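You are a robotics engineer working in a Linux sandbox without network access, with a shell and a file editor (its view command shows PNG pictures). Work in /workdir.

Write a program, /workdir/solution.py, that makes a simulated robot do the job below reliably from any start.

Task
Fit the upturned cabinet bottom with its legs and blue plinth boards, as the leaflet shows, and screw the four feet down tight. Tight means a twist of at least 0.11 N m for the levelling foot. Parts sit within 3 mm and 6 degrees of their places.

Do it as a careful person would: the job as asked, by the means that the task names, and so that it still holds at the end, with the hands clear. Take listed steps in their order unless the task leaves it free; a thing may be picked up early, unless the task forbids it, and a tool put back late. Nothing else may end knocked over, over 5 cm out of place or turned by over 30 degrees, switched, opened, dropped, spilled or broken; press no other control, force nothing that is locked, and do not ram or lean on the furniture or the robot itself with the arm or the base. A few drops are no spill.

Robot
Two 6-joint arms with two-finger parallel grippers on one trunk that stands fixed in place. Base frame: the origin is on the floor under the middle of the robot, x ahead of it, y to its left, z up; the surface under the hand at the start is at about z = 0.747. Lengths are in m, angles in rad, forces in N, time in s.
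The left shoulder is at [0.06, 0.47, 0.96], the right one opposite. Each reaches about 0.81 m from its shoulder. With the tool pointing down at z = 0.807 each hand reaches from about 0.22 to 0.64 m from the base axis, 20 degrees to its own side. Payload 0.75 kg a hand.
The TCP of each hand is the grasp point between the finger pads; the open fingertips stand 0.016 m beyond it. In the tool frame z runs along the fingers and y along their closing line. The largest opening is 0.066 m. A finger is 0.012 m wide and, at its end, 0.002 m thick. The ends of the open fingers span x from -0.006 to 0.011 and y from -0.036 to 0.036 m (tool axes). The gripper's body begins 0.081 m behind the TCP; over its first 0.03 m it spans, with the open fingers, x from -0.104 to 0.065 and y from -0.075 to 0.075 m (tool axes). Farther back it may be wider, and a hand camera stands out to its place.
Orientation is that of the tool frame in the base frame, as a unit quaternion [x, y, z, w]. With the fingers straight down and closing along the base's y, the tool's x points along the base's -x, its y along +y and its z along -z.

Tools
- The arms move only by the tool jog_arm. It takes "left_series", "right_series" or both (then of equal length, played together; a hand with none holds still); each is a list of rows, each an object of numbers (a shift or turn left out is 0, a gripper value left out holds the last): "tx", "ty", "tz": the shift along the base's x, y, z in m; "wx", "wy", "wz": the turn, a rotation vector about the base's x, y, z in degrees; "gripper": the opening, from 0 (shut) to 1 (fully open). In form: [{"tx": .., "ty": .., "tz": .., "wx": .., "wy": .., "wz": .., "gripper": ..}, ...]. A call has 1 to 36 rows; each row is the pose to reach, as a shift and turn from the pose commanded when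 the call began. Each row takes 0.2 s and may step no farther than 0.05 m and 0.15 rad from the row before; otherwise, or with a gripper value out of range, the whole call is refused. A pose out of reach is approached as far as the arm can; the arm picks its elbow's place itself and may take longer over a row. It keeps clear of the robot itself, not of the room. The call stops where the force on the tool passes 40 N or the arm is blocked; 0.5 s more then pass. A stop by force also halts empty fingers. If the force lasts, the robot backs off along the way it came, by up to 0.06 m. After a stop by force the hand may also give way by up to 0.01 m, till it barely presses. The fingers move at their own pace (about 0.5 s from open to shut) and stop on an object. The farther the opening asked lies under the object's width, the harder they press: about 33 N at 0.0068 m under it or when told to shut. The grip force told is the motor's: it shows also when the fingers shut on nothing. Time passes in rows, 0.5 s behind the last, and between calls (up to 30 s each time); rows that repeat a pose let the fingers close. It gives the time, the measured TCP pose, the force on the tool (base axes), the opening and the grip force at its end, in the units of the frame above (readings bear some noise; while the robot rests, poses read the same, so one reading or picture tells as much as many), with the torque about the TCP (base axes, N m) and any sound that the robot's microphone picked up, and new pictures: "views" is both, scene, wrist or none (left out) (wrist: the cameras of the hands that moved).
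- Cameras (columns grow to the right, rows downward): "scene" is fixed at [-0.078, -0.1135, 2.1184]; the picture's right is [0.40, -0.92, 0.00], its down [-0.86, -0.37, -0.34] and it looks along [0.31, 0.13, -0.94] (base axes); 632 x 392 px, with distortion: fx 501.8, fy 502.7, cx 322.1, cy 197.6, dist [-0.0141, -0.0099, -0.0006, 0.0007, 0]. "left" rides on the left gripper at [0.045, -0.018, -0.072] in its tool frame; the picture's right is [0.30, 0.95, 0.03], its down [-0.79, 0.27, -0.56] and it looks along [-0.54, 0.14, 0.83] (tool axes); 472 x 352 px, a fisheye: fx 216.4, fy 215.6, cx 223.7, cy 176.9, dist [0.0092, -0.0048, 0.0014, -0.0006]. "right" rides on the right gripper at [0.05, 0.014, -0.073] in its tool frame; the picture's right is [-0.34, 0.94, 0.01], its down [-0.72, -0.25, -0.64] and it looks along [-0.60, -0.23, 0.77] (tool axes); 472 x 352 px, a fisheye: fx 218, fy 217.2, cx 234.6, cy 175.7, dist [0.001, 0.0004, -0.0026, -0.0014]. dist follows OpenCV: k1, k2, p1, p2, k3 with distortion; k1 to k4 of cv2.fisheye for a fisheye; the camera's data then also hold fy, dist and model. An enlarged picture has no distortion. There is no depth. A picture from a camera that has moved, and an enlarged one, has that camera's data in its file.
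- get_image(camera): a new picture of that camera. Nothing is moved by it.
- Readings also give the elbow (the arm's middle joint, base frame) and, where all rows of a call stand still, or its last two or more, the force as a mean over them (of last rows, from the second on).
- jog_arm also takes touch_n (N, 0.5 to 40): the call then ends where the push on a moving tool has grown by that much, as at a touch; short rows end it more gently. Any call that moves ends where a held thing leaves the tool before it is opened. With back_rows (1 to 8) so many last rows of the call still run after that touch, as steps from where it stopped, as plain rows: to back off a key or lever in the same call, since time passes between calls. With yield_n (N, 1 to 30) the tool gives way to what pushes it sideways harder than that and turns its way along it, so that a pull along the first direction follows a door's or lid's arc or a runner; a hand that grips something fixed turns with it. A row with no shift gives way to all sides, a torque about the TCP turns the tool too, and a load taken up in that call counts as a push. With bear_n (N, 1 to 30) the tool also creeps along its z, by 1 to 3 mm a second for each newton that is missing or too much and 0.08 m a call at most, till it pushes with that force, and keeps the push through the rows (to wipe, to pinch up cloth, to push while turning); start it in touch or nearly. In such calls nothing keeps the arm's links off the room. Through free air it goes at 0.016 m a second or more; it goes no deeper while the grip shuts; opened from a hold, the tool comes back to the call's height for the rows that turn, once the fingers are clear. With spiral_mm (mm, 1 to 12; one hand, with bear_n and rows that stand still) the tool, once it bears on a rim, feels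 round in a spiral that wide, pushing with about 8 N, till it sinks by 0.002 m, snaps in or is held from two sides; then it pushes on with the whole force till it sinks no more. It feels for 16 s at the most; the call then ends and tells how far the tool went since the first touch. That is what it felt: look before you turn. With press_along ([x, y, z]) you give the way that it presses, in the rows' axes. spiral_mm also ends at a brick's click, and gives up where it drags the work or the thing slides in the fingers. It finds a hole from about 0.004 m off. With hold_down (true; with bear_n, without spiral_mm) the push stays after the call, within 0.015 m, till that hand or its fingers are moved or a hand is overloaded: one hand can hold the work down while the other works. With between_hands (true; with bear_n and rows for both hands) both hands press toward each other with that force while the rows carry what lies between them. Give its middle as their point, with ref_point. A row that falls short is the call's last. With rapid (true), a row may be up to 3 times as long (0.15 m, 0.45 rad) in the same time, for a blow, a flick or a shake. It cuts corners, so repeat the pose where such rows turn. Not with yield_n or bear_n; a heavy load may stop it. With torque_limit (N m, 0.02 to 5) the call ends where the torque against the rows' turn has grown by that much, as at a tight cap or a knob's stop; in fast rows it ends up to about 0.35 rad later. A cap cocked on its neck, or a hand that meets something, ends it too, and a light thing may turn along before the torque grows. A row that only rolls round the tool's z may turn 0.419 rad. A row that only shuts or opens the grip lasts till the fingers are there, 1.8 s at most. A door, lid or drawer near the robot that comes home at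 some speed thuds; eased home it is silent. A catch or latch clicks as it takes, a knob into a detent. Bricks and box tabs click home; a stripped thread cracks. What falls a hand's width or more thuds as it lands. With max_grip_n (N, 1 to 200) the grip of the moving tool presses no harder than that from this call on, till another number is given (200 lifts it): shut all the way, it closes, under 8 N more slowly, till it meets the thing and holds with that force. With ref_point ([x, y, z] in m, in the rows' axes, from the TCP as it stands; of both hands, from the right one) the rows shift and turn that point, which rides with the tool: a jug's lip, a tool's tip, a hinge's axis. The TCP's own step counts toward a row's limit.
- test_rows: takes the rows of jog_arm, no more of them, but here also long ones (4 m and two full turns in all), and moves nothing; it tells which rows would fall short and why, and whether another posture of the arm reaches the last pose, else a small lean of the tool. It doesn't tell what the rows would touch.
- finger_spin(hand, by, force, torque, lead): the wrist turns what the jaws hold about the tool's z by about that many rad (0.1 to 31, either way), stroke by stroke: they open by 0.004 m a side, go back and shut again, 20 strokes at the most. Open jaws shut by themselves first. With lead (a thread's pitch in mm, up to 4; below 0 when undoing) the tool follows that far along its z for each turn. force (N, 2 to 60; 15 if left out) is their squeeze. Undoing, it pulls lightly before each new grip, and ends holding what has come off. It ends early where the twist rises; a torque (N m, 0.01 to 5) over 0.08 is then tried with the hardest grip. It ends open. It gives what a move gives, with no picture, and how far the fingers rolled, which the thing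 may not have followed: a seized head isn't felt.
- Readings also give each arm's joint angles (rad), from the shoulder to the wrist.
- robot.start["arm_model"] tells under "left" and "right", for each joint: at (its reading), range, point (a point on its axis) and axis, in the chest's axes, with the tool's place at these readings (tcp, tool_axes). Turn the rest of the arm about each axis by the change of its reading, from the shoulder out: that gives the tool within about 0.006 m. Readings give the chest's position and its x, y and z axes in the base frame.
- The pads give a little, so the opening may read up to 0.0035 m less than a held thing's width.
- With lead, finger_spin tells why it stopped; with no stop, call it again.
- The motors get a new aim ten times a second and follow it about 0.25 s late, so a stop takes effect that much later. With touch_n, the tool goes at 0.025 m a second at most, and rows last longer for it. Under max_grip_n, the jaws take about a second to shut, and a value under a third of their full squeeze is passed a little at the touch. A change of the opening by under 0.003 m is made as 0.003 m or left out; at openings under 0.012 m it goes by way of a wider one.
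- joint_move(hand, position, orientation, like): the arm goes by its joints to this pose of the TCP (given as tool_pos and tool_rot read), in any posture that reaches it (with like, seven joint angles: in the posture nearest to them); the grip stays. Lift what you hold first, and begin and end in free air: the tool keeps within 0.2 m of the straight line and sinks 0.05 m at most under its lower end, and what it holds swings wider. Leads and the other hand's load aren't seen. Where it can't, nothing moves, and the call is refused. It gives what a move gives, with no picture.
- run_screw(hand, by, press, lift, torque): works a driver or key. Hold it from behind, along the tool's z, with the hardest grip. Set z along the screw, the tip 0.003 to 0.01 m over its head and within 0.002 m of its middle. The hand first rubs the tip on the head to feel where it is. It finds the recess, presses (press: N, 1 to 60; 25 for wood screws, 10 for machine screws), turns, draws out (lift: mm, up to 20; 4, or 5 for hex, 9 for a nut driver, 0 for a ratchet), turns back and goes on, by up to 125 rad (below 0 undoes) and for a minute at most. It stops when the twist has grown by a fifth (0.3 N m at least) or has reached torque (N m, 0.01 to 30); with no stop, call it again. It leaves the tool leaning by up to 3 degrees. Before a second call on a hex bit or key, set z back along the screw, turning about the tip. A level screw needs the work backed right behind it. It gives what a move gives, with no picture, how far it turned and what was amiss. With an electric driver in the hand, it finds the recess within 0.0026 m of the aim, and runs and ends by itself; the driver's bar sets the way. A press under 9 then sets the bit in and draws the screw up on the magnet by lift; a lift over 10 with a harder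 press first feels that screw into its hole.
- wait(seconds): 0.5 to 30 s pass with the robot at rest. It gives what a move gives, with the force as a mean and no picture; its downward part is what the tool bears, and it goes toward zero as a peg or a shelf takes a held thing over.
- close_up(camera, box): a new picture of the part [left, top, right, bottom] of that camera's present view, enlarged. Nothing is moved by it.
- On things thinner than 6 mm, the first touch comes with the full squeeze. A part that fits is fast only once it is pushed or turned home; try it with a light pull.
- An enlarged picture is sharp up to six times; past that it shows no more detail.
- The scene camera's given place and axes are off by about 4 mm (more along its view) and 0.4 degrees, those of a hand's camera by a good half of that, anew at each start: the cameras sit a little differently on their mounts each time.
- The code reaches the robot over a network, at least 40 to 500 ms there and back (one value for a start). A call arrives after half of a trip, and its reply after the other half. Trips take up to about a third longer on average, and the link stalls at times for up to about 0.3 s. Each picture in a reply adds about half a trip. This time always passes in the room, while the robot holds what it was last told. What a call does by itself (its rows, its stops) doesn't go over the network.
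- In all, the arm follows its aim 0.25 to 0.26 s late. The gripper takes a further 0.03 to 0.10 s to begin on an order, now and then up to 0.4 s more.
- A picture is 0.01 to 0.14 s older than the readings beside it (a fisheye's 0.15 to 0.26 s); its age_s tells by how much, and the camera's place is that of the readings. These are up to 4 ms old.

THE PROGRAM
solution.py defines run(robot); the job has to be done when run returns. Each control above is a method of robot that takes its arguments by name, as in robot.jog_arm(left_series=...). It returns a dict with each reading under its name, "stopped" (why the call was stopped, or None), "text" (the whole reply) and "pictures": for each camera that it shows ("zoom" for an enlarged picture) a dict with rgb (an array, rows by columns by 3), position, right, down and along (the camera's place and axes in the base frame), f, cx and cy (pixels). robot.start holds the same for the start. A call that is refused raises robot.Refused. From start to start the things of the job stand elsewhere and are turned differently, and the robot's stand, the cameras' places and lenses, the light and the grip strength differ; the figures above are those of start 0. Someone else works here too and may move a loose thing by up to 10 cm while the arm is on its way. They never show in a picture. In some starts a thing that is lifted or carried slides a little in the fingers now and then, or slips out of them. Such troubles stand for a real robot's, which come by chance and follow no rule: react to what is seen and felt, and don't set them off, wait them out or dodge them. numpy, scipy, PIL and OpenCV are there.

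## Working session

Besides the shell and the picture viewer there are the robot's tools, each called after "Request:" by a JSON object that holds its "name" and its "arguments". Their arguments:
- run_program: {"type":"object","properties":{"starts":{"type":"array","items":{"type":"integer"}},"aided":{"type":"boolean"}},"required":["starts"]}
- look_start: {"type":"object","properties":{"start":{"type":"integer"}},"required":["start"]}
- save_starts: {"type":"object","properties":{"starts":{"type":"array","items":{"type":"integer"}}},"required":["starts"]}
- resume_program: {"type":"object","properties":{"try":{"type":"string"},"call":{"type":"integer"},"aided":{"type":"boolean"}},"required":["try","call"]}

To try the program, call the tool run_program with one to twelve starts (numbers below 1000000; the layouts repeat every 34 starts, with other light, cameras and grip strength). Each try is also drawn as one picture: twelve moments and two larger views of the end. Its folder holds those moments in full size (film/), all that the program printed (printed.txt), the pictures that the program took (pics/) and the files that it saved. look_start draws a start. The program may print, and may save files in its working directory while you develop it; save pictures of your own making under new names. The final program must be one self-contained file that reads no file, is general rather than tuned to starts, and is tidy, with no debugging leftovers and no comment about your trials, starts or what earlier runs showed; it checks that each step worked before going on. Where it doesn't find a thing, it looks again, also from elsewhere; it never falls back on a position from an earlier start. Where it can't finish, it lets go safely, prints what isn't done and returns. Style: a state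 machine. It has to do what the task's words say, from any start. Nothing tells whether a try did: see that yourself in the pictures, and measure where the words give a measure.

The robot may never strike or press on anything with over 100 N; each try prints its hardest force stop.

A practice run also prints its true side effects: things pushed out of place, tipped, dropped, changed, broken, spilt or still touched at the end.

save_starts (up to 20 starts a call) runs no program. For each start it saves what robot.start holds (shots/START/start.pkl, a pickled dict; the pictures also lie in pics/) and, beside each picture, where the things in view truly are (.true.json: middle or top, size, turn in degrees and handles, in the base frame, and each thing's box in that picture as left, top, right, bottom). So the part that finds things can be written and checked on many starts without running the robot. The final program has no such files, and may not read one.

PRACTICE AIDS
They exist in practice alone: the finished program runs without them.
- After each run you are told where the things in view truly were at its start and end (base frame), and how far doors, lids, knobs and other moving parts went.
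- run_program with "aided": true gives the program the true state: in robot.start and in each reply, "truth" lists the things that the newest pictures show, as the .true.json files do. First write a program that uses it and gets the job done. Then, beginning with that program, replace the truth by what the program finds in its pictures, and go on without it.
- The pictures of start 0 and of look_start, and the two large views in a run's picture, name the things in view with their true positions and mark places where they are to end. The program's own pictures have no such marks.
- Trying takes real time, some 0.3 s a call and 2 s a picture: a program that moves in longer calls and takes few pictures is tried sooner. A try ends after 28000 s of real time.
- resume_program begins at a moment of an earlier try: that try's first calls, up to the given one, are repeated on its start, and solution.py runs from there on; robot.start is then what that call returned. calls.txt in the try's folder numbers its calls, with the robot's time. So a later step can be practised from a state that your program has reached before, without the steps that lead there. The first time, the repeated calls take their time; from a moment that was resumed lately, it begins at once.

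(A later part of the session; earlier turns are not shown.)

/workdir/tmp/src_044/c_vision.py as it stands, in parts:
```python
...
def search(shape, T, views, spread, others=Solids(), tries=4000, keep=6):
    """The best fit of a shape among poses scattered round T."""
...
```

View /workdir/tmp/m.png

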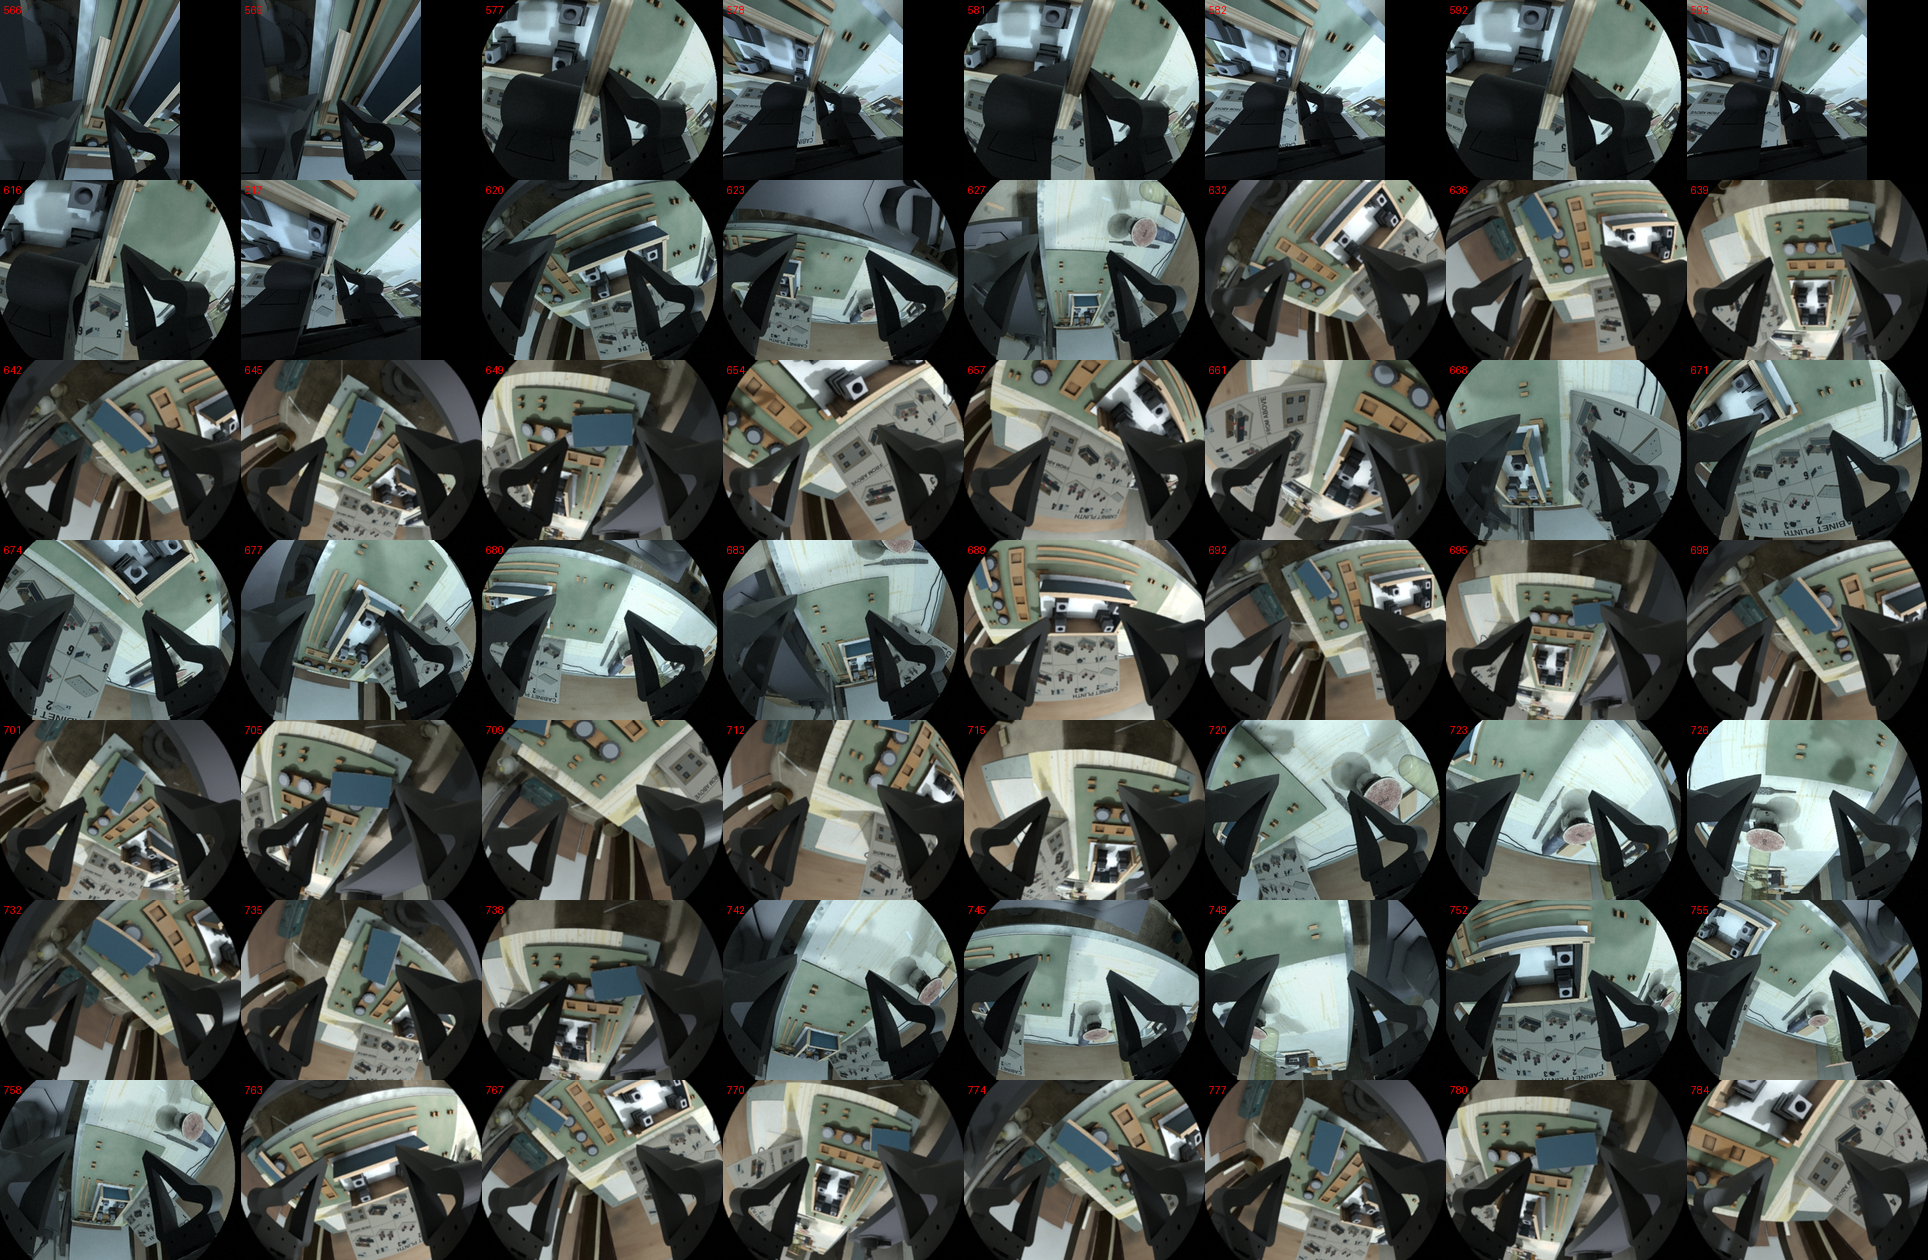

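```bash
cd /workdir; cat src/f_plan.py src/b_shapes.py
```

```text
# ---------------------------------------------------------------- room to move, grasps and regrasps

FULL_TURN = np.arange(0, 360, 4) * DEG
PAD = np.array([3, 0, 7]) * MM


class Terrain:
    """A map of heights that tells how far points are from whatever stands on the table."""

    CELL = 1.5 * MM
    CORNER = np.array([0.05, -0.75])
    RADII = np.array([0, 1, 2, 3, 4, 6, 8, 11]) * CELL

    def __init__(self, solids, ground):
        self.height = np.full((620, 1100), ground, np.float32)
        for T, half, is_round in zip(solids.T, solids.half, solids.is_round):
            extent = abs(T[:2, :3]) @ half
            low, high = self._cells(T[:2, 3] - extent), self._cells(T[:2, 3] + extent) + 1
            window = self.height[low[0]:high[0], low[1]:high[1]]
            xy = (np.stack(np.indices(window.shape), -1) + low) * self.CELL + self.CORNER
            p, up = (xy - T[:2, 3]) @ T[:2, :3], np.where(abs(T[2, :3]) < 1e-6, 1e-6, T[2, :3])
            a, b = (-half - 0.3 * MM - p) / up, (half + 0.3 * MM - p) / up
            top = np.maximum(a, b).min(-1)
            hit = np.minimum(a, b).max(-1) < top
            if is_round and abs(up[2]) > 0.98:
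                hit &= norm(p[..., :2]) < half[0] + MM
            np.maximum(window, np.where(hit, top + T[2, 3], 0), out=window, casting='unsafe')
        sizes = np.rint(2 * self.RADII / self.CELL).astype(int) + 1
        self.grown = np.stack([cv2.dilate(self.height, cv2.getStructuringElement(cv2.MORPH_ELLIPSE, (n, n)))
                               for n in sizes], -1)

    def _cells(self, xy):
        return np.clip(np.rint((xy - self.CORNER) / self.CELL).astype(int), 0, np.array(self.height.shape) - 1)

    def heights(self, points):
        ij = self._cells(points[..., :2])
        return self.grown[ij[..., 0], ij[..., 1]]

    def clearance(self, points):
        above = points[..., 2:].astype(np.float32) - self.heights(points)
        beside = np.sqrt((np.maximum(above, 0) ** 2 + self.RADII.astype(np.float32) ** 2).min(-1))
        return np.where(above[..., 0] < 0, above[..., 0], beside)


def hand_points(width):
    """Points on the fingers and the gripper's body, and the room that each of them needs."""
    points = []
    for z in np.array([16, 10, 3, -5, -14, -24, -35, -47, -60, -75]) * MM:
        x0, x1, thick = finger_section(max(z, -60 * MM))
        points += [(x, side * (width / 2 + y), z) for x in (x0, (x0 + x1) / 2, x1)
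                   for y in (0, thick) for side in (-1, 1)]
    for x0, x1, y, z0, z1 in np.array([(-35, 35, 75, -111, -81), (-104, -35, 35, -150, -81),
                                       (35, 68, 33, -111, -59), (-38, 38, 38, -230, -150)]) * MM:
        xs, ys = (np.linspace(a, b, int((b - a) / 0.017) + 2) for a, b in ((x0, x1), (-y, y)))
        points += [(a, b, z1) for a in xs for b in ys]
        points += [(a, b, z0) for a in (x0, x1) for b in (-y, 0, y)]
    points = np.array(points)
    return points, np.interp(-points[:, 2], [-0.016, 0.03, 0.07], [1.0 * MM, 2.0 * MM, 5 * MM])


def way_in(T):
    """The steepest way down that lies in the plane of the finger pads."""
    return unit(T[2, 1] * T[:3, 1] - Z)


class Grasps:
    """The ways to hold one kind of part: the tool's poses in the part's frame, and their costs."""

    def __init__(self, kind, shape, k):
        d, pad = DIM, np.array([2, 0, 12]) * MM if kind == 'foot' else PAD
        if kind == 'socket':
            width, axes, spots = 2 * d['cup'], (X, Y), [((0, 0, 17.5), 0)]
        elif kind == 'leg':
            width, axes, spots = 2 * d['leg'], (X, Y), [((0, 0, 54), 0), ((0, 0, 38), 0.5), ((0, 0, 17), 0.8)]
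        elif kind == 'foot':
            width, spots = 2 * d['foot_r'], [((0, 0, 6), 0)]
            axes = [rot(i * np.pi / 12 * Z) @ X for i in range(12)]
        else:
            offsets = (0, 15, 30) if kind == 'short' else (0, 20, 40, 75, 105)
            width, axes = 2 * d['board'], (Y,)
            spots = [((s * x, 0, 53), (x / 45) ** 2) for x in offsets for s in ((-1, 1) if x else (1,))]
            spots += [((0, 0, 62), 2)]
        self.width = width * k * MM
        self.opening = min(self.width + 16 * MM, FULL_OPEN)
        poses, costs = [], []
        leans = np.arange(-180, 180, 7.5) if kind in ('socket', 'leg', 'foot') else np.arange(-60, 61, 7.5)
        for (spot, cost), axis, side, lean in itertools.product(spots, axes, (-1, 1), leans):
            R = np.c_[np.cross(side * axis, -Z), side * axis, -Z] @ rot(lean * DEG * Y)
            for shallow in range(1 + (abs(lean) > dict(socket=50, leg=25, foot=115).get(kind, 180))):
                poses.append(pose(R, np.array(spot) * k * MM - R @ (pad + shallow * 4.5 * MM * Z)))
                costs.append(cost + shallow)
        poses = np.array(poses)
        clear = shape.solids.distance(apply(poses, hand_points(self.width + 3 * MM)[0])).min(1) > 0.5 * MM
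        self.poses, self.costs = poses[clear], np.array(costs)[clear]


def pose_costs(arm, tools, terrain, opening, rise=0.05, squeeze=0.0):
    """How awkward it is for an arm to bring its open hand to each of these poses from so far above.

    The squeeze is how much of its margin of room the hand may give up."""
    shape, tools = tools.shape[:-2], tools.reshape(-1, 4, 4)
    costs = np.full(len(tools), np.inf)
    lean = np.arccos(np.clip(-tools[:, 2, 2], -1, 1))
    index = np.flatnonzero((lean < 62 * DEG) & (abs(tools[:, 2, 1]) < 0.8)
                           & (norm(arm.chain.wrist(tools) - arm.chain.shoulder) < arm.chain.reach + 0.03))
    if not len(index):
        return costs.reshape(shape)
    readings = arm.calibration.reading_for(tools[index], rounds=1)
    slack = np.minimum(arm.chain.slack(readings), arm.chain.slack(shift(rise * Z) @ readings) + 2 * MM)
    spin = arm.chain.angles(readings)[:, 5]
    index, spin, slack = index[slack > 0], spin[slack > 0], slack[slack > 0]
    points, needs = hand_points(opening)
    room = in_batches(lambda some: (terrain.clearance(apply(some, points)) - needs).min(1), tools[index], 1000)
    wants = np.maximum(1 - np.array([room / (4 * MM), slack / 0.015, slack / 0.04]), 0)
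    costs[index] = np.where(room < -squeeze, np.inf,
                            (lean[index] / (30 * DEG)) ** 2 + 0.03 * spin ** 2 + [2, 1.5, 0.9] @ wants ** 2)
    return costs.reshape(shape)


class Move:
    """One arm takes a part with this grasp and puts it at the goal; final tells a place from a stop on the way.

    A grasp with a skew doesn't meet the part's faces squarely, so the part may turn in it.
    The drift is how far beside its aim the arm has been seen to land the part,
    and the rim is the height at which it has felt the part stand on its opening."""

    def __init__(self, cost, arm, grasp, opening, goal, final, skew=0.0):
        self.cost, self.arm, self.grasp, self.opening = cost, arm, grasp, opening
        self.goal, self.final, self.skew = goal, final, skew
        self.drift, self.rim = np.zeros(3), np.inf


def cost_table(arms, grasps, poses, terrain, opening, **options):
    """A row of costs for each pose of a part, with a column for each arm and grasp."""
    def rows(some):
        tools = some[:, None] @ grasps.poses
        return np.hstack([pose_costs(arm, tools, terrain, opening, **options) + grasps.costs / 2 for arm in arms])
    return in_batches(rows, poses, 30)


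def onward_costs(ends, between, tolls):
    """For each stop, arm and grasp: the cost of getting a part to a goal once it is put down so.

    ends and between are the cost tables of the goals and of the stops."""
    remaining = np.full(len(between), np.inf)
    for _ in range(4):
        by_grasp = np.r_[ends, between + remaining[:, None]].min(0)
        remaining = (between + by_grasp).min(1) + tolls
    return between + remaining[:, None]


def sweep(T, axis, angles):
    """The poses that T passes in turning clockwise about the upright line through a point."""
    return nudge(T, np.outer(angles, np.r_[0, 0, 0, -Z]), axis)


def run_lengths(good):
    """For each place round a circle: how many good places follow one another from there on."""
    return np.cumprod([np.roll(good, -i, 0) for i in range(len(good))], 0).sum(0)


def stroke_lengths(arm, tools, terrain, opening):
    """For each pose of a sweep: through how many of the poses the hand can turn on from there."""
    return run_lengths(np.isfinite(pose_costs(arm, tools, terrain, opening, 0.035)) & (arm.slack(tools) > 4 * MM))


def plan_stroke(arms, grasps, T, seat, terrain, shunning):
    """The grasp from which a foot that stands in its leg can be turned farthest, unless it is shunned."""
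    moves, seat = [], pose(rot(heading(T[:3, 0]) * Z), seat[:3, 3])
    for arm, grasp in itertools.product(arms, grasps.poses[(grasps.poses[:, 0, 1] > 0.999) & (grasps.poses[:, 2, 2] < -0.5)]):
        tools = sweep(seat @ grasp, seat[:3, 3], FULL_TURN)
        lengths = stroke_lengths(arm, tools, terrain, grasps.opening)
        worth = lengths * (lengths > 5) / (1 + shunning(tools))
        cost = (1 + (np.arccos(min(1, -grasp[2, 2])) / (40 * DEG)) ** 2) / worth.max() if worth.any() else np.inf
        moves.append(Move(cost, arm, inv(pose(T[:3, :3], seat[:3, 3])) @ tools[worth.argmax()],
                          grasps.opening, seat, True))
    return min(moves, key=lambda move: move.cost)


def resting_places(kind, shape, P, k, terrain, tilt):
    """Free places where a part can be put down with this tilt, and the cost of using each."""
    def spread_out(places, turns=12):
        spins = turn(np.outer(np.arange(turns) * 2 * np.pi / turns, Z))
        return (P @ shift(np.array(places) * k * MM)[:, None] @ spins).reshape(-1, 4, 4)
    places = list(itertools.product(range(-360, 361, 16), (-116, -60, -20, 0, 20, 60, 110, 145, 176), (0, MAT_Z)))
    grounds = spread_out(places + TRAY_LANDS * (kind == 'foot' and tilt > 0))
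    R, points = rot(tilt * DEG * X), thin(shape.points, 120)
    turned = shape.points @ R.T
    low = turned[:, 2].min()
    sole = thin(shape.points[turned[:, 2] < low + 2.5 * MM], 16)
    poses = grounds @ pose(R, -R @ sole.mean(0) * [1, 1, 0] - low * Z)
    ground, body = grounds[:, 2, 3:], apply(poses, points)
    free = (terrain.heights(body)[..., 4] < np.maximum(body[..., 2] - 4 * MM, ground + MM)).all(1)
    borne = (terrain.heights(apply(poses, 1.3 * sole - 0.3 * sole.mean(0)))[..., 0] > ground - MM).all(1)
    poses = poses[free & borne]
    costs = np.full(len(poses), 4.0 if tilt else 3.0 + 3 * (kind in NESTS))
    if kind in NESTS and not tilt:
        nests = spread_out(NESTS[kind], 2 if kind == 'socket' else 8)
        nests = nests[(terrain.heights(apply(nests, points))[..., 4] < nests[:, 2, 3:] + 3 * MM).all(1)]
        poses, costs = np.r_[poses, nests], np.r_[costs, np.full(len(nests), 3.0)]
    order = np.argsort(norm(poses[:, :2, 3] - [0.33, 0]) + np.random.default_rng(0).uniform(0, 0.25, len(poses)) + 0.05 * costs)
    return poses[order[:160]], costs[order[:160]]


# ---------------------------------------------------------------- models of the kit

DARK, GREY, BLUE, PLY, WHITE, ANY = range(6)

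# The kit's proportions in millimetres. Its true size is measured at run time.
DIM = dict(
    panel_x=135.15, panel_y=88.2, panel_z=16.0, leg_x=75.0, leg_y=38.15, dowel_x=16.0, hole_r=3.93,
    flange_x=22.95, flange_y=19.98, flange_z=3.8, cup=16.8, cup_in=13.46, cup_z=26.0, floor_z=4.0,
    dowel_r=3.6, dowel_z=10.0,
    leg=12.88, leg_z=69.85, bore_r=8.3,
    foot_r=21.03, lobe=0.62, foot_z=11.8, disc_r=14.73, stem_r=7.0, stem_z=14.1,
    long_x=126.75, board=5.98, board_z=69.7, groove_x=112.1, groove=6.5, groove_y=2.1,
    collar_y=30.08, collar=17.18, collar_in=13.91, collar_low=37.9, collar_high=49.6,
    short_x=64.95)
LOBES = 14

# The turns about its x axis, in degrees, with which a part lies on level ground when it doesn't stand.
LYING = dict(socket=(-98, -30, 30, 98, 180), leg=(90, 180), foot=(45, 90, 180), long=(-44, 90), short=(90,))


class Shape:
    """A rigid model: its solids, points along its edges and points on its faces.

    An edge row holds point, tangent, the normals of the two faces and whether it
    only shows as an outline. A face row holds point, normal and material."""

    def __init__(self, solids=Solids(), edges=np.zeros((0, 13)), faces=np.zeros((0, 7))):
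        self.solids, self.edges, self.faces = solids, edges, faces

    def __add__(self, other):
        return Shape(self.solids + other.solids, np.r_[self.edges, other.edges],
                     np.r_[self.faces, other.faces])

    def moved(self, T):
        edges, faces = self.edges.copy(), self.faces.copy()
        for rows, count in ((edges, 4), (faces, 2)):
            for i in range(count):
                rows[:, 3 * i:3 * i + 3] = rows[:, 3 * i:3 * i + 3] @ T[:3, :3].T
            rows[:, :3] += T[:3, 3]
        return Shape(self.solids.moved(T), edges, faces)

    def scaled(self, k):
        edges, faces = self.edges.copy(), self.faces.copy()
        edges[:, :3] *= k
        faces[:, :3] *= k
        return Shape(self.solids.scaled(k), edges, faces)

    def fused(self):
        """Without the edges and faces that vanish where the solids meet."""
        p, a, b = self.edges[:, :3], self.edges[:, 6:9], self.edges[:, 9:12]
        filled = [self.solids.distance(p + 0.2 * (i * a + j * b)) < 0
                  for i, j in ((1, 1), (1, -1), (-1, 1))]
        square = abs(a).max(1) * abs(b).max(1) - abs((a * b).sum(1)) > 0.999
        keep = ~square | ~np.any(filled, 0)
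        free = self.solids.distance(self.faces[:, :3] + 0.3 * self.faces[:, 3:6]) > 0
        return Shape(self.solids, self.edges[keep], self.faces[free])

    def middle(self):
        return (self.faces[:, :3].min(0) + self.faces[:, :3].max(0)) / 2

    def flip(self):
        """The turn that swaps top and bottom."""
        return nudge(pose(), np.r_[0, 0, 0, np.pi * X], self.middle)

    def points(self):
        return np.r_[self.edges[:, :3], self.faces[:, :3]]

    def corners(self):
        return self.points[np.unique((self.points @ all_ways(60).T).argmax(0))]


def rows_of(*columns):
    count = len(columns[0])
    return np.hstack([np.broadcast_to(np.asarray(c, float), (count, np.shape(c)[-1] if np.ndim(c) else 1))
                      for c in columns])


def spaced(a, b, pitch):
    n = max(1, round(abs(b - a) / pitch))
    return a + (b - a) * (np.arange(n) + 0.5) / n


def block(low, high, paint, pitch=2.3):
    """A box; paint gives one material, or those of its -x, +x, -y, +y, -z and +z faces."""
    ends = np.sort([low, high], 0).T
    paint = np.broadcast_to(paint, 6)
    axes = np.eye(3)
    edges, faces = [], []
    for i, j, k in ((0, 1, 2), (1, 2, 0), (2, 0, 1)):
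        for a, b in itertools.product((0, 1), repeat=2):
            p = np.outer(spaced(*ends[i], pitch), axes[i]) + ends[j, a] * axes[j] + ends[k, b] * axes[k]
            edges.append(rows_of(p, axes[i], (2 * a - 1) * axes[j], (2 * b - 1) * axes[k], 0))
        for a in (0, 1):
            p = np.array([ends[i, a] * axes[i] + u * axes[j] + v * axes[k]
                          for u in spaced(*ends[j], 2.4 * pitch) for v in spaced(*ends[k], 2.4 * pitch)])
            faces.append(rows_of(p, (2 * a - 1) * axes[i], paint[2 * i + a]))
    return Shape(Solids.box(low, high), np.vstack(edges), np.vstack(faces))


def frame(centre, outer, inner, z0, z1, paint):
    """Four walls round a square opening."""
    walls = Shape()
    for s in (-1, 1):
        walls += block((s * inner, -outer, z0), (s * outer, outer, z1), paint)
        walls += block((-inner, s * inner, z0), (inner, s * outer, z1), paint)
    return walls.moved(shift(centre))


def outline(radius, count):
    """Points, tangents and outward normals of a closed curve round the z axis."""
    a = (np.arange(count) + 0.5) * 2 * np.pi / count

    def curve(t):
        return np.c_[np.cos(t), np.sin(t), 0 * t] * np.reshape(radius(t) if callable(radius) else radius, (-1, 1))
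    tangent = unit(curve(a + 1e-4) - curve(a - 1e-4))
    return curve(a), tangent, np.cross(tangent, Z)


def circle(radius, z, count=24):
    """The edge of a hole or of a patch in a face that looks up."""
    p, tangent, _ = outline(radius, count)
    return Shape(edges=rows_of(p + z * Z, tangent, Z, Z, 0))


def patch(radii, z, normal, paint):
    p = np.vstack([outline(r, max(3, round(1.3 * r)))[0] for r in radii])
    return Shape(faces=rows_of(p + z * Z, normal, paint))


def drum(radius, core, z0, z1, count, rims):
    """The dark side of a cylinder, with a rim at the ends named in rims (-1, 1)."""
    p, tangent, normal = outline(radius, count)
    edges = [rows_of(p + (z1 if s > 0 else z0) * Z, tangent, normal, s * Z, 0) for s in rims]
    before, after = unit(normal + np.roll(normal, 1, 0)), unit(normal + np.roll(normal, -1, 0))
    edges += [rows_of(p + z * Z, Z, before, after, 1) for z in spaced(z0, z1, 2.3)]
    faces = [rows_of(p[::3] + z * Z, normal[::3], DARK) for z in spaced(z0, z1, 6)]
    return Shape(Solids.box((-core, -core, z0), (core, core, z1), True), np.vstack(edges), np.vstack(faces))


def build_shapes(d):
    """All parts in millimetres, each with its origin on the face that it sits on."""
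    panel = block((-d['panel_x'], -d['panel_y'], -d['panel_z']), (d['panel_x'], d['panel_y'], 0),
                  [ANY] * 5 + [WHITE], 4)
    panel.edges = panel.edges[panel.edges[:, 2] > -0.01]
    for i, j, k in itertools.product((-1, 1), repeat=3):
        panel += circle(d['hole_r'], 0, 16).moved(shift((i * d['leg_x'] + k * d['dowel_x'], j * d['leg_y'], 0)))

    socket = block((-d['flange_x'], -d['flange_y'], 0), (d['flange_x'], d['flange_y'], d['flange_z']), DARK)
    socket = (socket + frame((0, 0, 0), d['cup'], d['cup_in'], d['flange_z'], d['cup_z'], DARK)).fused()
    for s in (-1, 1):
        dowel = drum(d['dowel_r'], d['dowel_r'], -d['dowel_z'] + 2, 0, 18, ())
        socket += (dowel + patch([1], -d['dowel_z'], -Z, DARK)).moved(shift(s * d['dowel_x'] * X))

    leg = block((-d['leg'], -d['leg'], 0), (d['leg'], d['leg'], d['leg_z']), GREY)
    leg.faces = leg.faces[(leg.faces[:, 5] < 0.5) | (norm(leg.faces[:, :2]) > d['bore_r'] + 2)]
    leg += circle(d['bore_r'], d['leg_z']) + patch([2, 4, 5], d['leg_z'], Z, DARK)

    foot = drum(lambda a: d['foot_r'] + d['lobe'] * np.cos(LOBES * a), d['foot_r'] - d['lobe'],
                0, d['foot_z'], 6 * LOBES, (-1, 1))
    foot += drum(d['stem_r'], d['stem_r'], -d['stem_z'], 0, 24, (-1,)) + circle(d['disc_r'], d['foot_z'], 40)
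    foot += patch([3, 7, 11], d['foot_z'], Z, GREY) + patch([16], d['foot_z'], Z, DARK)
    foot += patch([11, 16], 0, -Z, DARK) + patch([4], -d['stem_z'], -Z, DARK)

    t, top, paint = d['board'], d['board_z'], [PLY, PLY, BLUE, PLY, PLY, PLY]
    near, far = d['groove_x'] - d['groove'], d['groove_x'] + d['groove']
    long = block((-d['long_x'], -t, 0), (d['long_x'], d['groove_y'], top), paint, 4)
    for x0, x1 in ((-d['long_x'], -far), (-near, near), (far, d['long_x'])):
        long += block((x0, d['groove_y'], 0), (x1, t, top), paint, 4)
    for s in (-1, 1):
        x, y = s * d['leg_x'], d['collar_y']
        long += frame((x, y, 0), d['collar'], d['collar_in'], d['collar_low'], d['collar_high'], DARK)
        long += block((x - d['collar'], t, d['collar_low']), (x + d['collar'], y - d['collar'], d['collar_high']), DARK)

    short = block((-d['short_x'], -t, 0), (d['short_x'], t, top), [PLY, PLY, BLUE, BLUE, PLY, PLY], 3)
    return dict(panel=panel, socket=socket, leg=leg, foot=foot, long=long.fused(), short=short)


MAT_Z, TABLE_Z = -16, -27.5
KIT_BOARD = Solids.box((-380, -140, TABLE_Z), (380, 190, MAT_Z))

# Where the kit board holds a part that doesn't stand well: in the tray's pockets and between the rails.
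NESTS = dict(socket=[(x, 144, -5) for x in range(-120, 121, 15)],
             foot=[(-199.5, y, 1.5) for y in (-63.5, 2.5, 68.5, 134.5)] + [(x, 144, -2) for x in range(-120, 121, 40)])
TRAY_LANDS = [(-199.5, y, -2) for y in (-30.5, 35.5, 101.5)]


def kit_fittings():
    """The trays and pegs on the kit board, in the panel's frame (+y toward the robot)."""
    boxes = [(-144, 144, 127, 135, -5), (-144, 144, 153, 161, -5), (-221, -179, -86, 162, -2), (-288, -256, -89, 160, 2)]
    boxes += [(i * 110, i * 146, j * 63, j * 99, -2) for i in (-1, 1) for j in (-1, 1)]
    boxes += [(x - 4, x + 4, y - 8, y + 8, 8) for x in (-329, -350) for y in (135, 66, -25, -94)]
    boxes += [(x - 5, x + 5, y - 8, y + 8, 16) for x in (212, 232, 302, 322) for y in (130, -65)]
    return sum((Solids.box((x0, y0, TABLE_Z), (x1, y1, top)) for x0, x1, y0, y1, top in boxes), Solids())
```

```bash
cd /workdir; cat > tmp/q80.py <<'E'
import glob,re,collections
car=collections.Counter(); sl=[]; starts=set()
for d in sorted(glob.glob('/workdir/runs/*/trace.txt')):
    st=[l for l in open(d) if re.match(r'[A-Z_]+ #',l)]; kind=None; n=0
    for a,b in zip(st,st[1:]):
        if a.startswith('APPROACH'):
            m=re.search(r'(socket|leg|long|short|foot)',a); kind=m and m[1]
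        if a.startswith('CARRY'):
            car[kind]+=1; n+=1
            if b.startswith('INSPECT'): sl.append((d.split('/')[-2],kind,a.split()[1]))
        if a.startswith('SLIPPED'): sl.append((d.split('/')[-2],kind,'atslot'))
    if n>12: starts.add(d.split('start')[1].split('/')[0])
print(car,len(starts)); print(sl)
E
python tmp/q80.py; cat src/e_arm.py
```

```text
Counter({'foot': 427, 'leg': 313, 'socket': 279, 'short': 264, 'long': 139}) 51
[('019_start21', 'long', '#292'), ('036_start102', 'short', '#390'), ('036_start102', 'short', '#403'), ('040_start19', 'long', '#450'), ('040_start50', 'short', '#1476'), ('041_start62', 'short', '#390'), ('041_start66', 'short', '#498'), ('043_start100', 'short', '#581')]


# ---------------------------------------------------------------- one arm with its gripper and camera

FULL_OPEN = 0.066
FULL_GRIP = 200
STRAIGHT_ELBOW = 0.2
DOWN = np.diag([-1.0, 1.0, -1.0])
DEAD_BAND = np.array([4.5, 11.5, 7.0, 2.3, 1.0, 6.0]) * 1e-3

# The ends of a finger's straight edges in millimetres, in the tool's frame with y counted from the pad.
FINGER_EDGES = np.array([[(-1.53, 0, 15.01), (-27.18, 7.01, -56.71)], [(-1.5, 0, 15.62), (8.0, 0, 15.74)],
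                         [(8.55, 1.75, 15.41), (17.24, 20.81, -28.21)], [(1.08, 2.12, -5.17), (-17.66, 7.17, -57.69)],
                         [(2.76, 2.22, -5.39), (10.69, 6.05, -44.87)], [(-16.0, 7.07, -56.01), (3.0, 7.21, -56.02)]])


def finger_wires(width):
    rows = []
    for side in (-1, 1):
        for a, b in (FINGER_EDGES * MM + width / 2 * Y) * [1, side, 1]:
            points = a + np.outer(spaced(0.08, 0.92, min(0.14, 2.5 * MM / norm(b - a))), b - a)
            rows.append(rows_of(points, unit(b - a), -side * Y, -side * Y, 0))
    return Shape(edges=np.vstack(rows), faces=rows_of([(0.05, 0, -0.07)], Z, ANY))


def finger_section(z):
    """Lowest x, highest x and thickness of a finger at this place along the tool."""
    d = 16 * MM - z
    return -2 * MM - 0.35 * d, 9.5 * MM + 0.23 * d, min(2.2 * MM + 0.43 * d, 30 * MM)


def finger_solids(width):
    solids = Solids()
    ends = np.array([16, 10, 3, -5, -15, -27, -42, -60]) * MM
    for z1, z0 in zip(ends, ends[1:]):
        x0, x1, thick = finger_section(z0)
        for side in (-1, 1):
            solids += Solids.box((x0, side * (width / 2 + (16 * MM - z1) / 11), z0),
                                 (x1, side * (width / 2 + thick), z1 + MM))
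    for side in (-1, 1):
        solids += Solids.box((-15 * MM, side * (width / 2 + 2 * MM), -81 * MM), (15 * MM, side * 75 * MM, -57 * MM))
    return solids


class Arm:
    """Moves one hand to poses given in the world that the cameras see."""

    def __init__(self, robot, side):
        self.robot, self.side, self.other = robot, side, None
        start = robot.start
        self.chain = Chain(start['arm_model'][side], np.array(start['chest position']))
        self.play, self.held = np.zeros(6), None
        self.reading = self._read(start)
        self.told_mount = inv(self.reading) @ View(start['pictures'][side]).T
        self.calibration = Calibration(self.chain, self.told_mount)
        self._absorb(start)
        self._anchor()
        self.first_posture = self.posture
        self.lens = self._view(start['pictures'][side])

    def _read(self, reply):
        return pose(Rotation.from_quat(reply[self.side + '_tool_rot']).as_matrix(), reply[self.side + '_tool_pos'])

    def _absorb(self, reply):
        before, self.reading = self.reading, self._read(reply)
        self.calibration.moved(self.chain.angles(self.reading) - self.chain.angles(before))
        self.clock, self.width = reply['clock'], reply[self.side + '_gripper_width']
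        self.force = np.array(reply[self.side + '_force'])
        self.posture, self.at_rest = [float(angle) for angle in reply[self.side + '_joint angles']], False

    @property
    def T(self):
        return self.calibration.tool(self.reading)

    @property
    def camera(self):
        return self.calibration.camera(self.reading)

    def slack(self, T):
        return self.chain.slack(self.calibration.reading_for(T))

    def _command(self, q, play):
        return self.chain.tool(q + play - self.chain.sag(q))

    def _anchor(self):
        """Takes the place where the arm has come to rest as the one that it was sent to."""
        self.command, self.load = self._command(self.chain.angles(self.reading), self.play), 0.0

    def jog(self, steps, width=None, **options):
        """Plays rows given as steps from the present command, and keeps track of that command."""
        rows = [dict(zip(('tx', 'ty', 'tz', 'wx', 'wy', 'wz'), map(float, np.r_[s[:3], s[3:] / DEG]))) for s in steps]
        if width is not None:
            rows[0]['gripper'] = float(np.clip(width / FULL_OPEN, 0, 1))
        reply = self.robot.jog_arm(**{self.side + '_series': rows}, **options)
        self._absorb(reply)
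        self.command = nudge(self.command, np.asarray(steps[-1], float))
        if reply['stopped']:
            self.other._absorb(reply)
            for arm in (self, self.other):
                arm.play = arm.play / 2
                arm._anchor()
        return reply

    def follow(self, joints, width=None, free=True, **options):
        """Moves through these joint readings, making up for the joints' friction and sag."""
        plays, self.load = [self.play], 0.0
        for change in np.diff(np.r_[[self.chain.angles(self.reading)], joints], axis=0):
            plays.append(np.clip(plays[-1] + 8 * change, -DEAD_BAND, DEAD_BAND))
        path = [self.command]
        for command in self._command(joints, np.array(plays[1:])):
            last, step = path[-1], gap(path[-1], command)
            n = int(np.ceil(max(norm(step[:3]) / 0.048, norm(step[3:]) / 0.145, 0.1)))
            path += [nudge(last, step * i / n) for i in range(1, n + 1)]
        for i in range(1, len(path), 36):
            reply = self.jog(gap(self.command, np.array(path[i:i + 36])), width, **options)
            if reply['stopped']:
                return reply
        self.play = plays[-1]
        if free and abs(self.force[2]) < 9:
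            error = gap(self.chain.tool(joints[-1]), self.reading)
            self.command = nudge(self.command, (0.7 if norm(error[:3]) < 4 * MM else 0.9) * error)
        return reply

    def joints(self, T, spare=4.5 * MM):
        return self.chain.angles(self.calibration.reading_for(T), spare)

    def unlock(self):
        """Brings an elbow or wrist that has passed its straight position back to the posture of the start."""
        if self.posture[3] < STRAIGHT_ELBOW + 0.02 or abs(self.posture[4]) > 2.3 or self.posture[5] < 0:
            T = self.chain.tool(self.chain.angles(shift(0.04 * Z) @ self.reading, 0.025))
            self._absorb(self.robot.joint_move(
                hand=self.side, position=T[:3, 3].tolist(), like=self.first_posture[:6] + [0.0],
                orientation=Rotation.from_matrix(T[:3, :3]).as_quat().tolist()))
            self._anchor()

    def straight(self, T, pace, start=None):
        """The joint readings along a straight line to a pose, at so much a row."""
        here = self.T if start is None else start
        step = gap(here, T)
        n = int(np.ceil(max(norm(step[:3]) / pace, norm(step[3:]) / min(0.12, 8 * pace), 0.1)))
        return self.joints(nudge(here, np.outer(np.arange(1, n + 1) / n, step)))

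    def swing(self, T, riders, level, width=None):
        """Goes to a pose by the joints, keeping these points of the tool over a level on the way."""
        def raised(poses):
            return shift(np.maximum(level - apply(poses, riders)[..., 2].min(-1), 0)[..., None] * Z) @ poses
        self.unlock()
        here = self.T
        a, b = self.joints(raised(here)), self.joints(raised(T))
        n = int(abs(b - a) @ [17, 17, 12, 6, 6, 7] / 1.3) + 1
        across = self.calibration.tool(self.chain.tool(a + np.outer(np.arange(1, n + 1) / n, b - a)))
        return self.follow(np.r_[self.straight(raised(here), 0.02), self.joints(raised(across), 0.012),
                                 self.straight(T, 0.02, raised(T))], width)

    def vantage(self, target, distance, yaw):
        """A pose from which the camera has the target in the part of its picture that the fingers leave free."""
        mount = self.calibration.mount
        outward = rot(heading(target - self.chain.shoulder) * Z) @ -Y
        R = rot(np.outer(np.arange(0, 61, 5) * DEG, outward)) @ rot(yaw * Z) @ DOWN
        poses = pose(R, target - R @ at(mount, distance * unit(np.array([0, -0.33, 1]))))
        return poses[np.minimum(self.slack(poses), 0.015).argmax()]

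    def line(self, T, pace=0.02, width=None, **options):
        return self.follow(self.straight(T, pace), width, **options)

    def poise(self, T, way=-Z, point=(0, 0, 0), within=1.5 * MM, tries=3):
        """Comes to a pose with every joint already turning as it will along the way beyond."""
        q = self.joints(T)
        onward = self.joints(shift(5 * MM * way) @ T) - q
        run_up = onward + np.where(onward < -2e-4, -1, 1) * (0.4 * DEAD_BAND + 0.003)
        for _ in range(tries):
            lead_in = self.straight(self.chain.tool(q - run_up) @ inv(self.chain.tool(q)) @ T, 0.015)[:-1]
            if self.follow(np.r_[lead_in, q - np.outer([1, 1, 0.6, 0.3, 0, 0], run_up)])['stopped']:
                break
            error = gap(self.T, T, at(self.T, point))
            if norm(np.cross(error[:3], way)) < within and abs(error[:3] @ way) < 3 * MM and norm(error[3:]) < 0.7 * DEG:
                break
            if self.force @ way < -12:
                break

    def descend(self, T, way):
        """Goes along the way to a pose, with a second go if it ends off it; tells whether it got there."""
        for _ in range(2):
            stopped = self.line(T, 0.008, free=False)['stopped']
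            short = gap(self.T, T)[:3] @ way
            if stopped or (short > 3 * MM and self.force @ way < -9):
                return False
            self._anchor()
            if abs(short) < 2.5 * MM:
                break
        return short < 5 * MM

    def push(self, T, point, force, step):
        """Goes down toward a pose, pressing harder where it is held up, up to this force.

        Each joint is led by what the force bends it, so that nothing is shoved sideways."""
        levers = self.chain.levers(T, point) @ -Z
        bend = levers * self.chain.SOFTNESS
        stiffness = 1 / (levers @ bend)
        left = (at(self.T, point) - at(T, point))[2]
        for _ in range(40):
            load = self.load
            if load >= force or left < 0:
                break
            stride = min(step, (force - load) / stiffness + MM, left + MM)
            q = self.joints(shift((left - stride / 2) * Z) @ T) + bend * (load + stiffness * stride / 2)
            if self.follow(np.array([q, q]), free=False)['stopped']:
                break
            before, left = left, (at(self.T, point) - at(T, point))[2]
            self.load = max(0.0, load + stiffness * (stride - before + left))

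    def wind(self, poses, point, force, **options):
        """Goes through these poses while bearing down on a point of the tool with this force."""
        bend = np.array([self.chain.levers(T, point) @ -Z for T in poses]) * self.chain.SOFTNESS
        return self.follow(self.joints(poses) + force * bend, free=False, **options)

    def relax(self):
        """Stops pressing, and stays where it is."""
        self.play, self.load = np.zeros(6), 0.0
        step = gap(self.command, self._command(self.chain.angles(self.reading), self.play))
        self.jog(np.outer([0.33, 0.67, 1], step))

    def grip(self, width, **options):
        return self.jog(np.zeros((2, 6)), width, **options)

    @property
    def carried(self):
        """The pose of the part in the hand; held is that pose as the camera sees it."""
        return self.camera @ self.held

    def tool_for(self, T):
        return T @ inv(self.held) @ inv(self.calibration.bracket())

    def _view(self, picture):
        view = View(picture)
        view.arm = self
        view.reading = self.reading = view.T @ inv(self.told_mount)
        view.shade(finger_solids(self.width).moved(inv(self.calibration.bracket())))
        view.T = self.camera
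        return view

    def settle(self):
        """Waits until the arm has stopped swaying, since a picture is older than the readings beside it."""
        for _ in range(4):
            if not self.at_rest:
                before = self.reading
                self._absorb(self.robot.wait(seconds=0.5))
                self.at_rest = norm(gap(before, self.reading)[:3]) < 1.2 * MM

    def look(self):
        self.settle()
        self.lens = self._view(self.robot.get_image(camera=self.side)['pictures'][self.side])
        return self.lens

    def gauge(self):
        """Measures by the fingers how the camera truly sits on the hand; tells whether it saw them."""
        view = self.look()
        view.T, view.riders = self.told_mount, Solids()
        fit = search(finger_wires(self.width), pose(), [view], covariance(2.7 * MM, 0.005), tries=8000)
        if fit.score > 0.72:
            self.calibration.remount(inv(fit.T) @ self.told_mount)
        return fit.score > 0.72

    def zoom(self, points, margin=12):
        """An enlarged picture that holds these points."""
        self.settle()
        self.lens.T = self.camera
        uv = np.clip(self.lens.project(points), 0, self.lens.size)
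        half = np.clip((uv.max(0) - uv.min(0)).max() / 2 + margin, 60, 172)
        middle = np.clip((uv.max(0) + uv.min(0)) / 2, half, self.lens.size - half)
        box = [int(c) for c in np.r_[middle - half, middle + half]]
        return self._view(self.robot.close_up(camera=self.side, box=box)['pictures']['zoom'])
```

```bash
cd /workdir; for p in "019_start21 292" "036_start102 390" "040_start19 450" "040_start50 1476" "041_start62 390" "041_start66 498" "043_start100 581"; do set -- $p; echo "== $1"; grep -B6 -A14 "^CARRY #$2 " runs/$1/trace.txt | grep -v "see work" | cut -c1-150 | grep "grip\|found\|APPROACH\|CARRY\|!!"; done
```

```text
== 019_start21
APPROACH #283 t=518 real=650 far long board left cost 0.2 final True lean 0/0 at [389.5 408.4 787.2]
    grip 0.0 -> 10.3 F [-1.6 0.4 2.9] [-0.4 -0.9 0.5 0.2 -0.1 0.3]
CARRY #292 t=547 real=670 
     !! #294 stopped in row 4 (left hand): the held thing left the tool; the commanded pose is now the measured one | stopped in row 4 (left hand): th
    found {'long': 1} long 5.2 (390,405,785) t1
APPROACH #300 t=563 real=690 far long board left cost 0.2 final True lean 1/0 at [390.5 405.7 785.8]
    grip 0.0 -> 10.5 F [2.2 0.8 2.7] [-0.2 -0.6 0.2 -0.4 0.0 0.2]
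CARRY #306 t=576 real=700 
== 036_start102
APPROACH #380 t=703 real=981 left short board right cost 3.0 final False lean 0/0 at [446.8 -274.9 792.6]
    grip 0.0 -> 11.1 F [0.6 1.1 3.3] [1.2 -0.1 0.8 0.3 0.0 -0.5]
CARRY #390 t=732 real=1003 
     !! #391 stopped in row 5 (right hand): the held thing left the tool; the commanded pose is now the measured one
    found {'short': 1} short 6.1 (446,-274,794) t1
APPROACH #397 t=745 real=1027 left short board right cost 3.0 final False lean 1/0 at [446.2 -274.6 794.1]
    grip 0.0 -> 11.1 F [0.8 0.8 3.7] [-0.6 -0.7 -0.9 -0.4 0.0 0.2]
CARRY #403 t=760 real=1039 
== 040_start19
APPROACH #444 t=726 real=950 far long board left cost 0.2 final True lean 1/0 at [335.0 480.3 793.7]
    grip 0.0 -> 10.9 F [2.0 -0.4 3.4] [-0.4 -0.7 -0.1 -0.2 0.1 0.5]
CARRY #450 t=742 real=964 
     !! #452 stopped in row 3 (left hand): the held thing left the tool; the commanded pose is now the measured one
    found {'long': 1} long 5.9 (336,480,793) t0
APPROACH #458 t=760 real=984 far long board left cost 0.2 final True lean 0/0 at [336.3 480.6 793.5]
== 040_start50
    grip 0.0 -> 10.3 F [-1.5 0.9 1.9] [0.8 0.7 -1.7 0.2 -0.1 0.5]
     !! #1473 stopped in row 4 (left hand): the held thing left the tool; the commanded pose is now the measured one
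CARRY #1476 t=3145 real=4978 
    found {'short': 1} short 3.5 (489,198,802) t0
== 041_start62
APPROACH #380 t=630 real=951 left short board right cost 3.0 final False lean 0/0 at [458.6 -207.2 793.3]
    grip 0.0 -> 10.7 F [-0.2 -0.2 2.5] [-1.2 1.2 0.0 0.2 0.2 0.3]
CARRY #390 t=660 real=968 
     !! #391 stopped in row 5 (right hand): the held thing left the tool; the commanded pose is now the measured one
    found {'short': 1} short 6.8 (458,-207,793) t0
APPROACH #397 t=672 real=986 left short board right cost 3.0 final False lean 0/0 at [458.8 -207.7 793.6]
== 041_start66
APPROACH #487 t=781 real=1170 left short board right cost 3.0 final False lean 0/0 at [478.2 -175.3 795.5]
    grip 0.0 -> 11.0 F [-0.6 -1.6 2.2] [0.7 0.3 1.4 0.1 -0.3 0.0]
CARRY #498 t=814 real=1192 
     !! #500 stopped in row 1 (right hand): the held thing left the tool; the commanded pose is now the measured one
     !! #501 heard: thud, thud
    found {'short': 1} short 7.7 (477,-191,775) t88
APPROACH #506 t=827 real=1218 left short board right cost 3.0 final False lean 1/0 at [314.5 -184.0 798.5]
    grip 0.0 -> 11.0 F [-0.3 1.1 0.8] [-0.0 -0.6 -1.4 -0.2 0.0 0.2]
CARRY #512 t=848 real=1233 
== 043_start100
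APPROACH #570 t=999 real=1317 right short board right cost 3.5 final False lean 0/0 at [313.4 -184.1 799.2]
    grip 0.0 -> 10.9 F [1.6 1.4 4.9] [0.6 0.6 -0.4 -0.1 0.3 0.2]
CARRY #581 t=1030 real=1337 
     !! #582 stopped in row 4 (right hand): the held thing left the tool; the commanded pose is now the measured one
    found {'short': 1} short 8.5 (315,-183,796) t0
APPROACH #591 t=1049 real=1359 right short board right cost 3.5 final False lean 0/0 at [316.0 -184.0 796.9]
    grip 0.0 -> 10.9 F [-0.5 0.0 2.4] [-0.9 -0.3 -0.5 -0.2 0.1 0.4]
CARRY #600 t=1069 real=1376 
```

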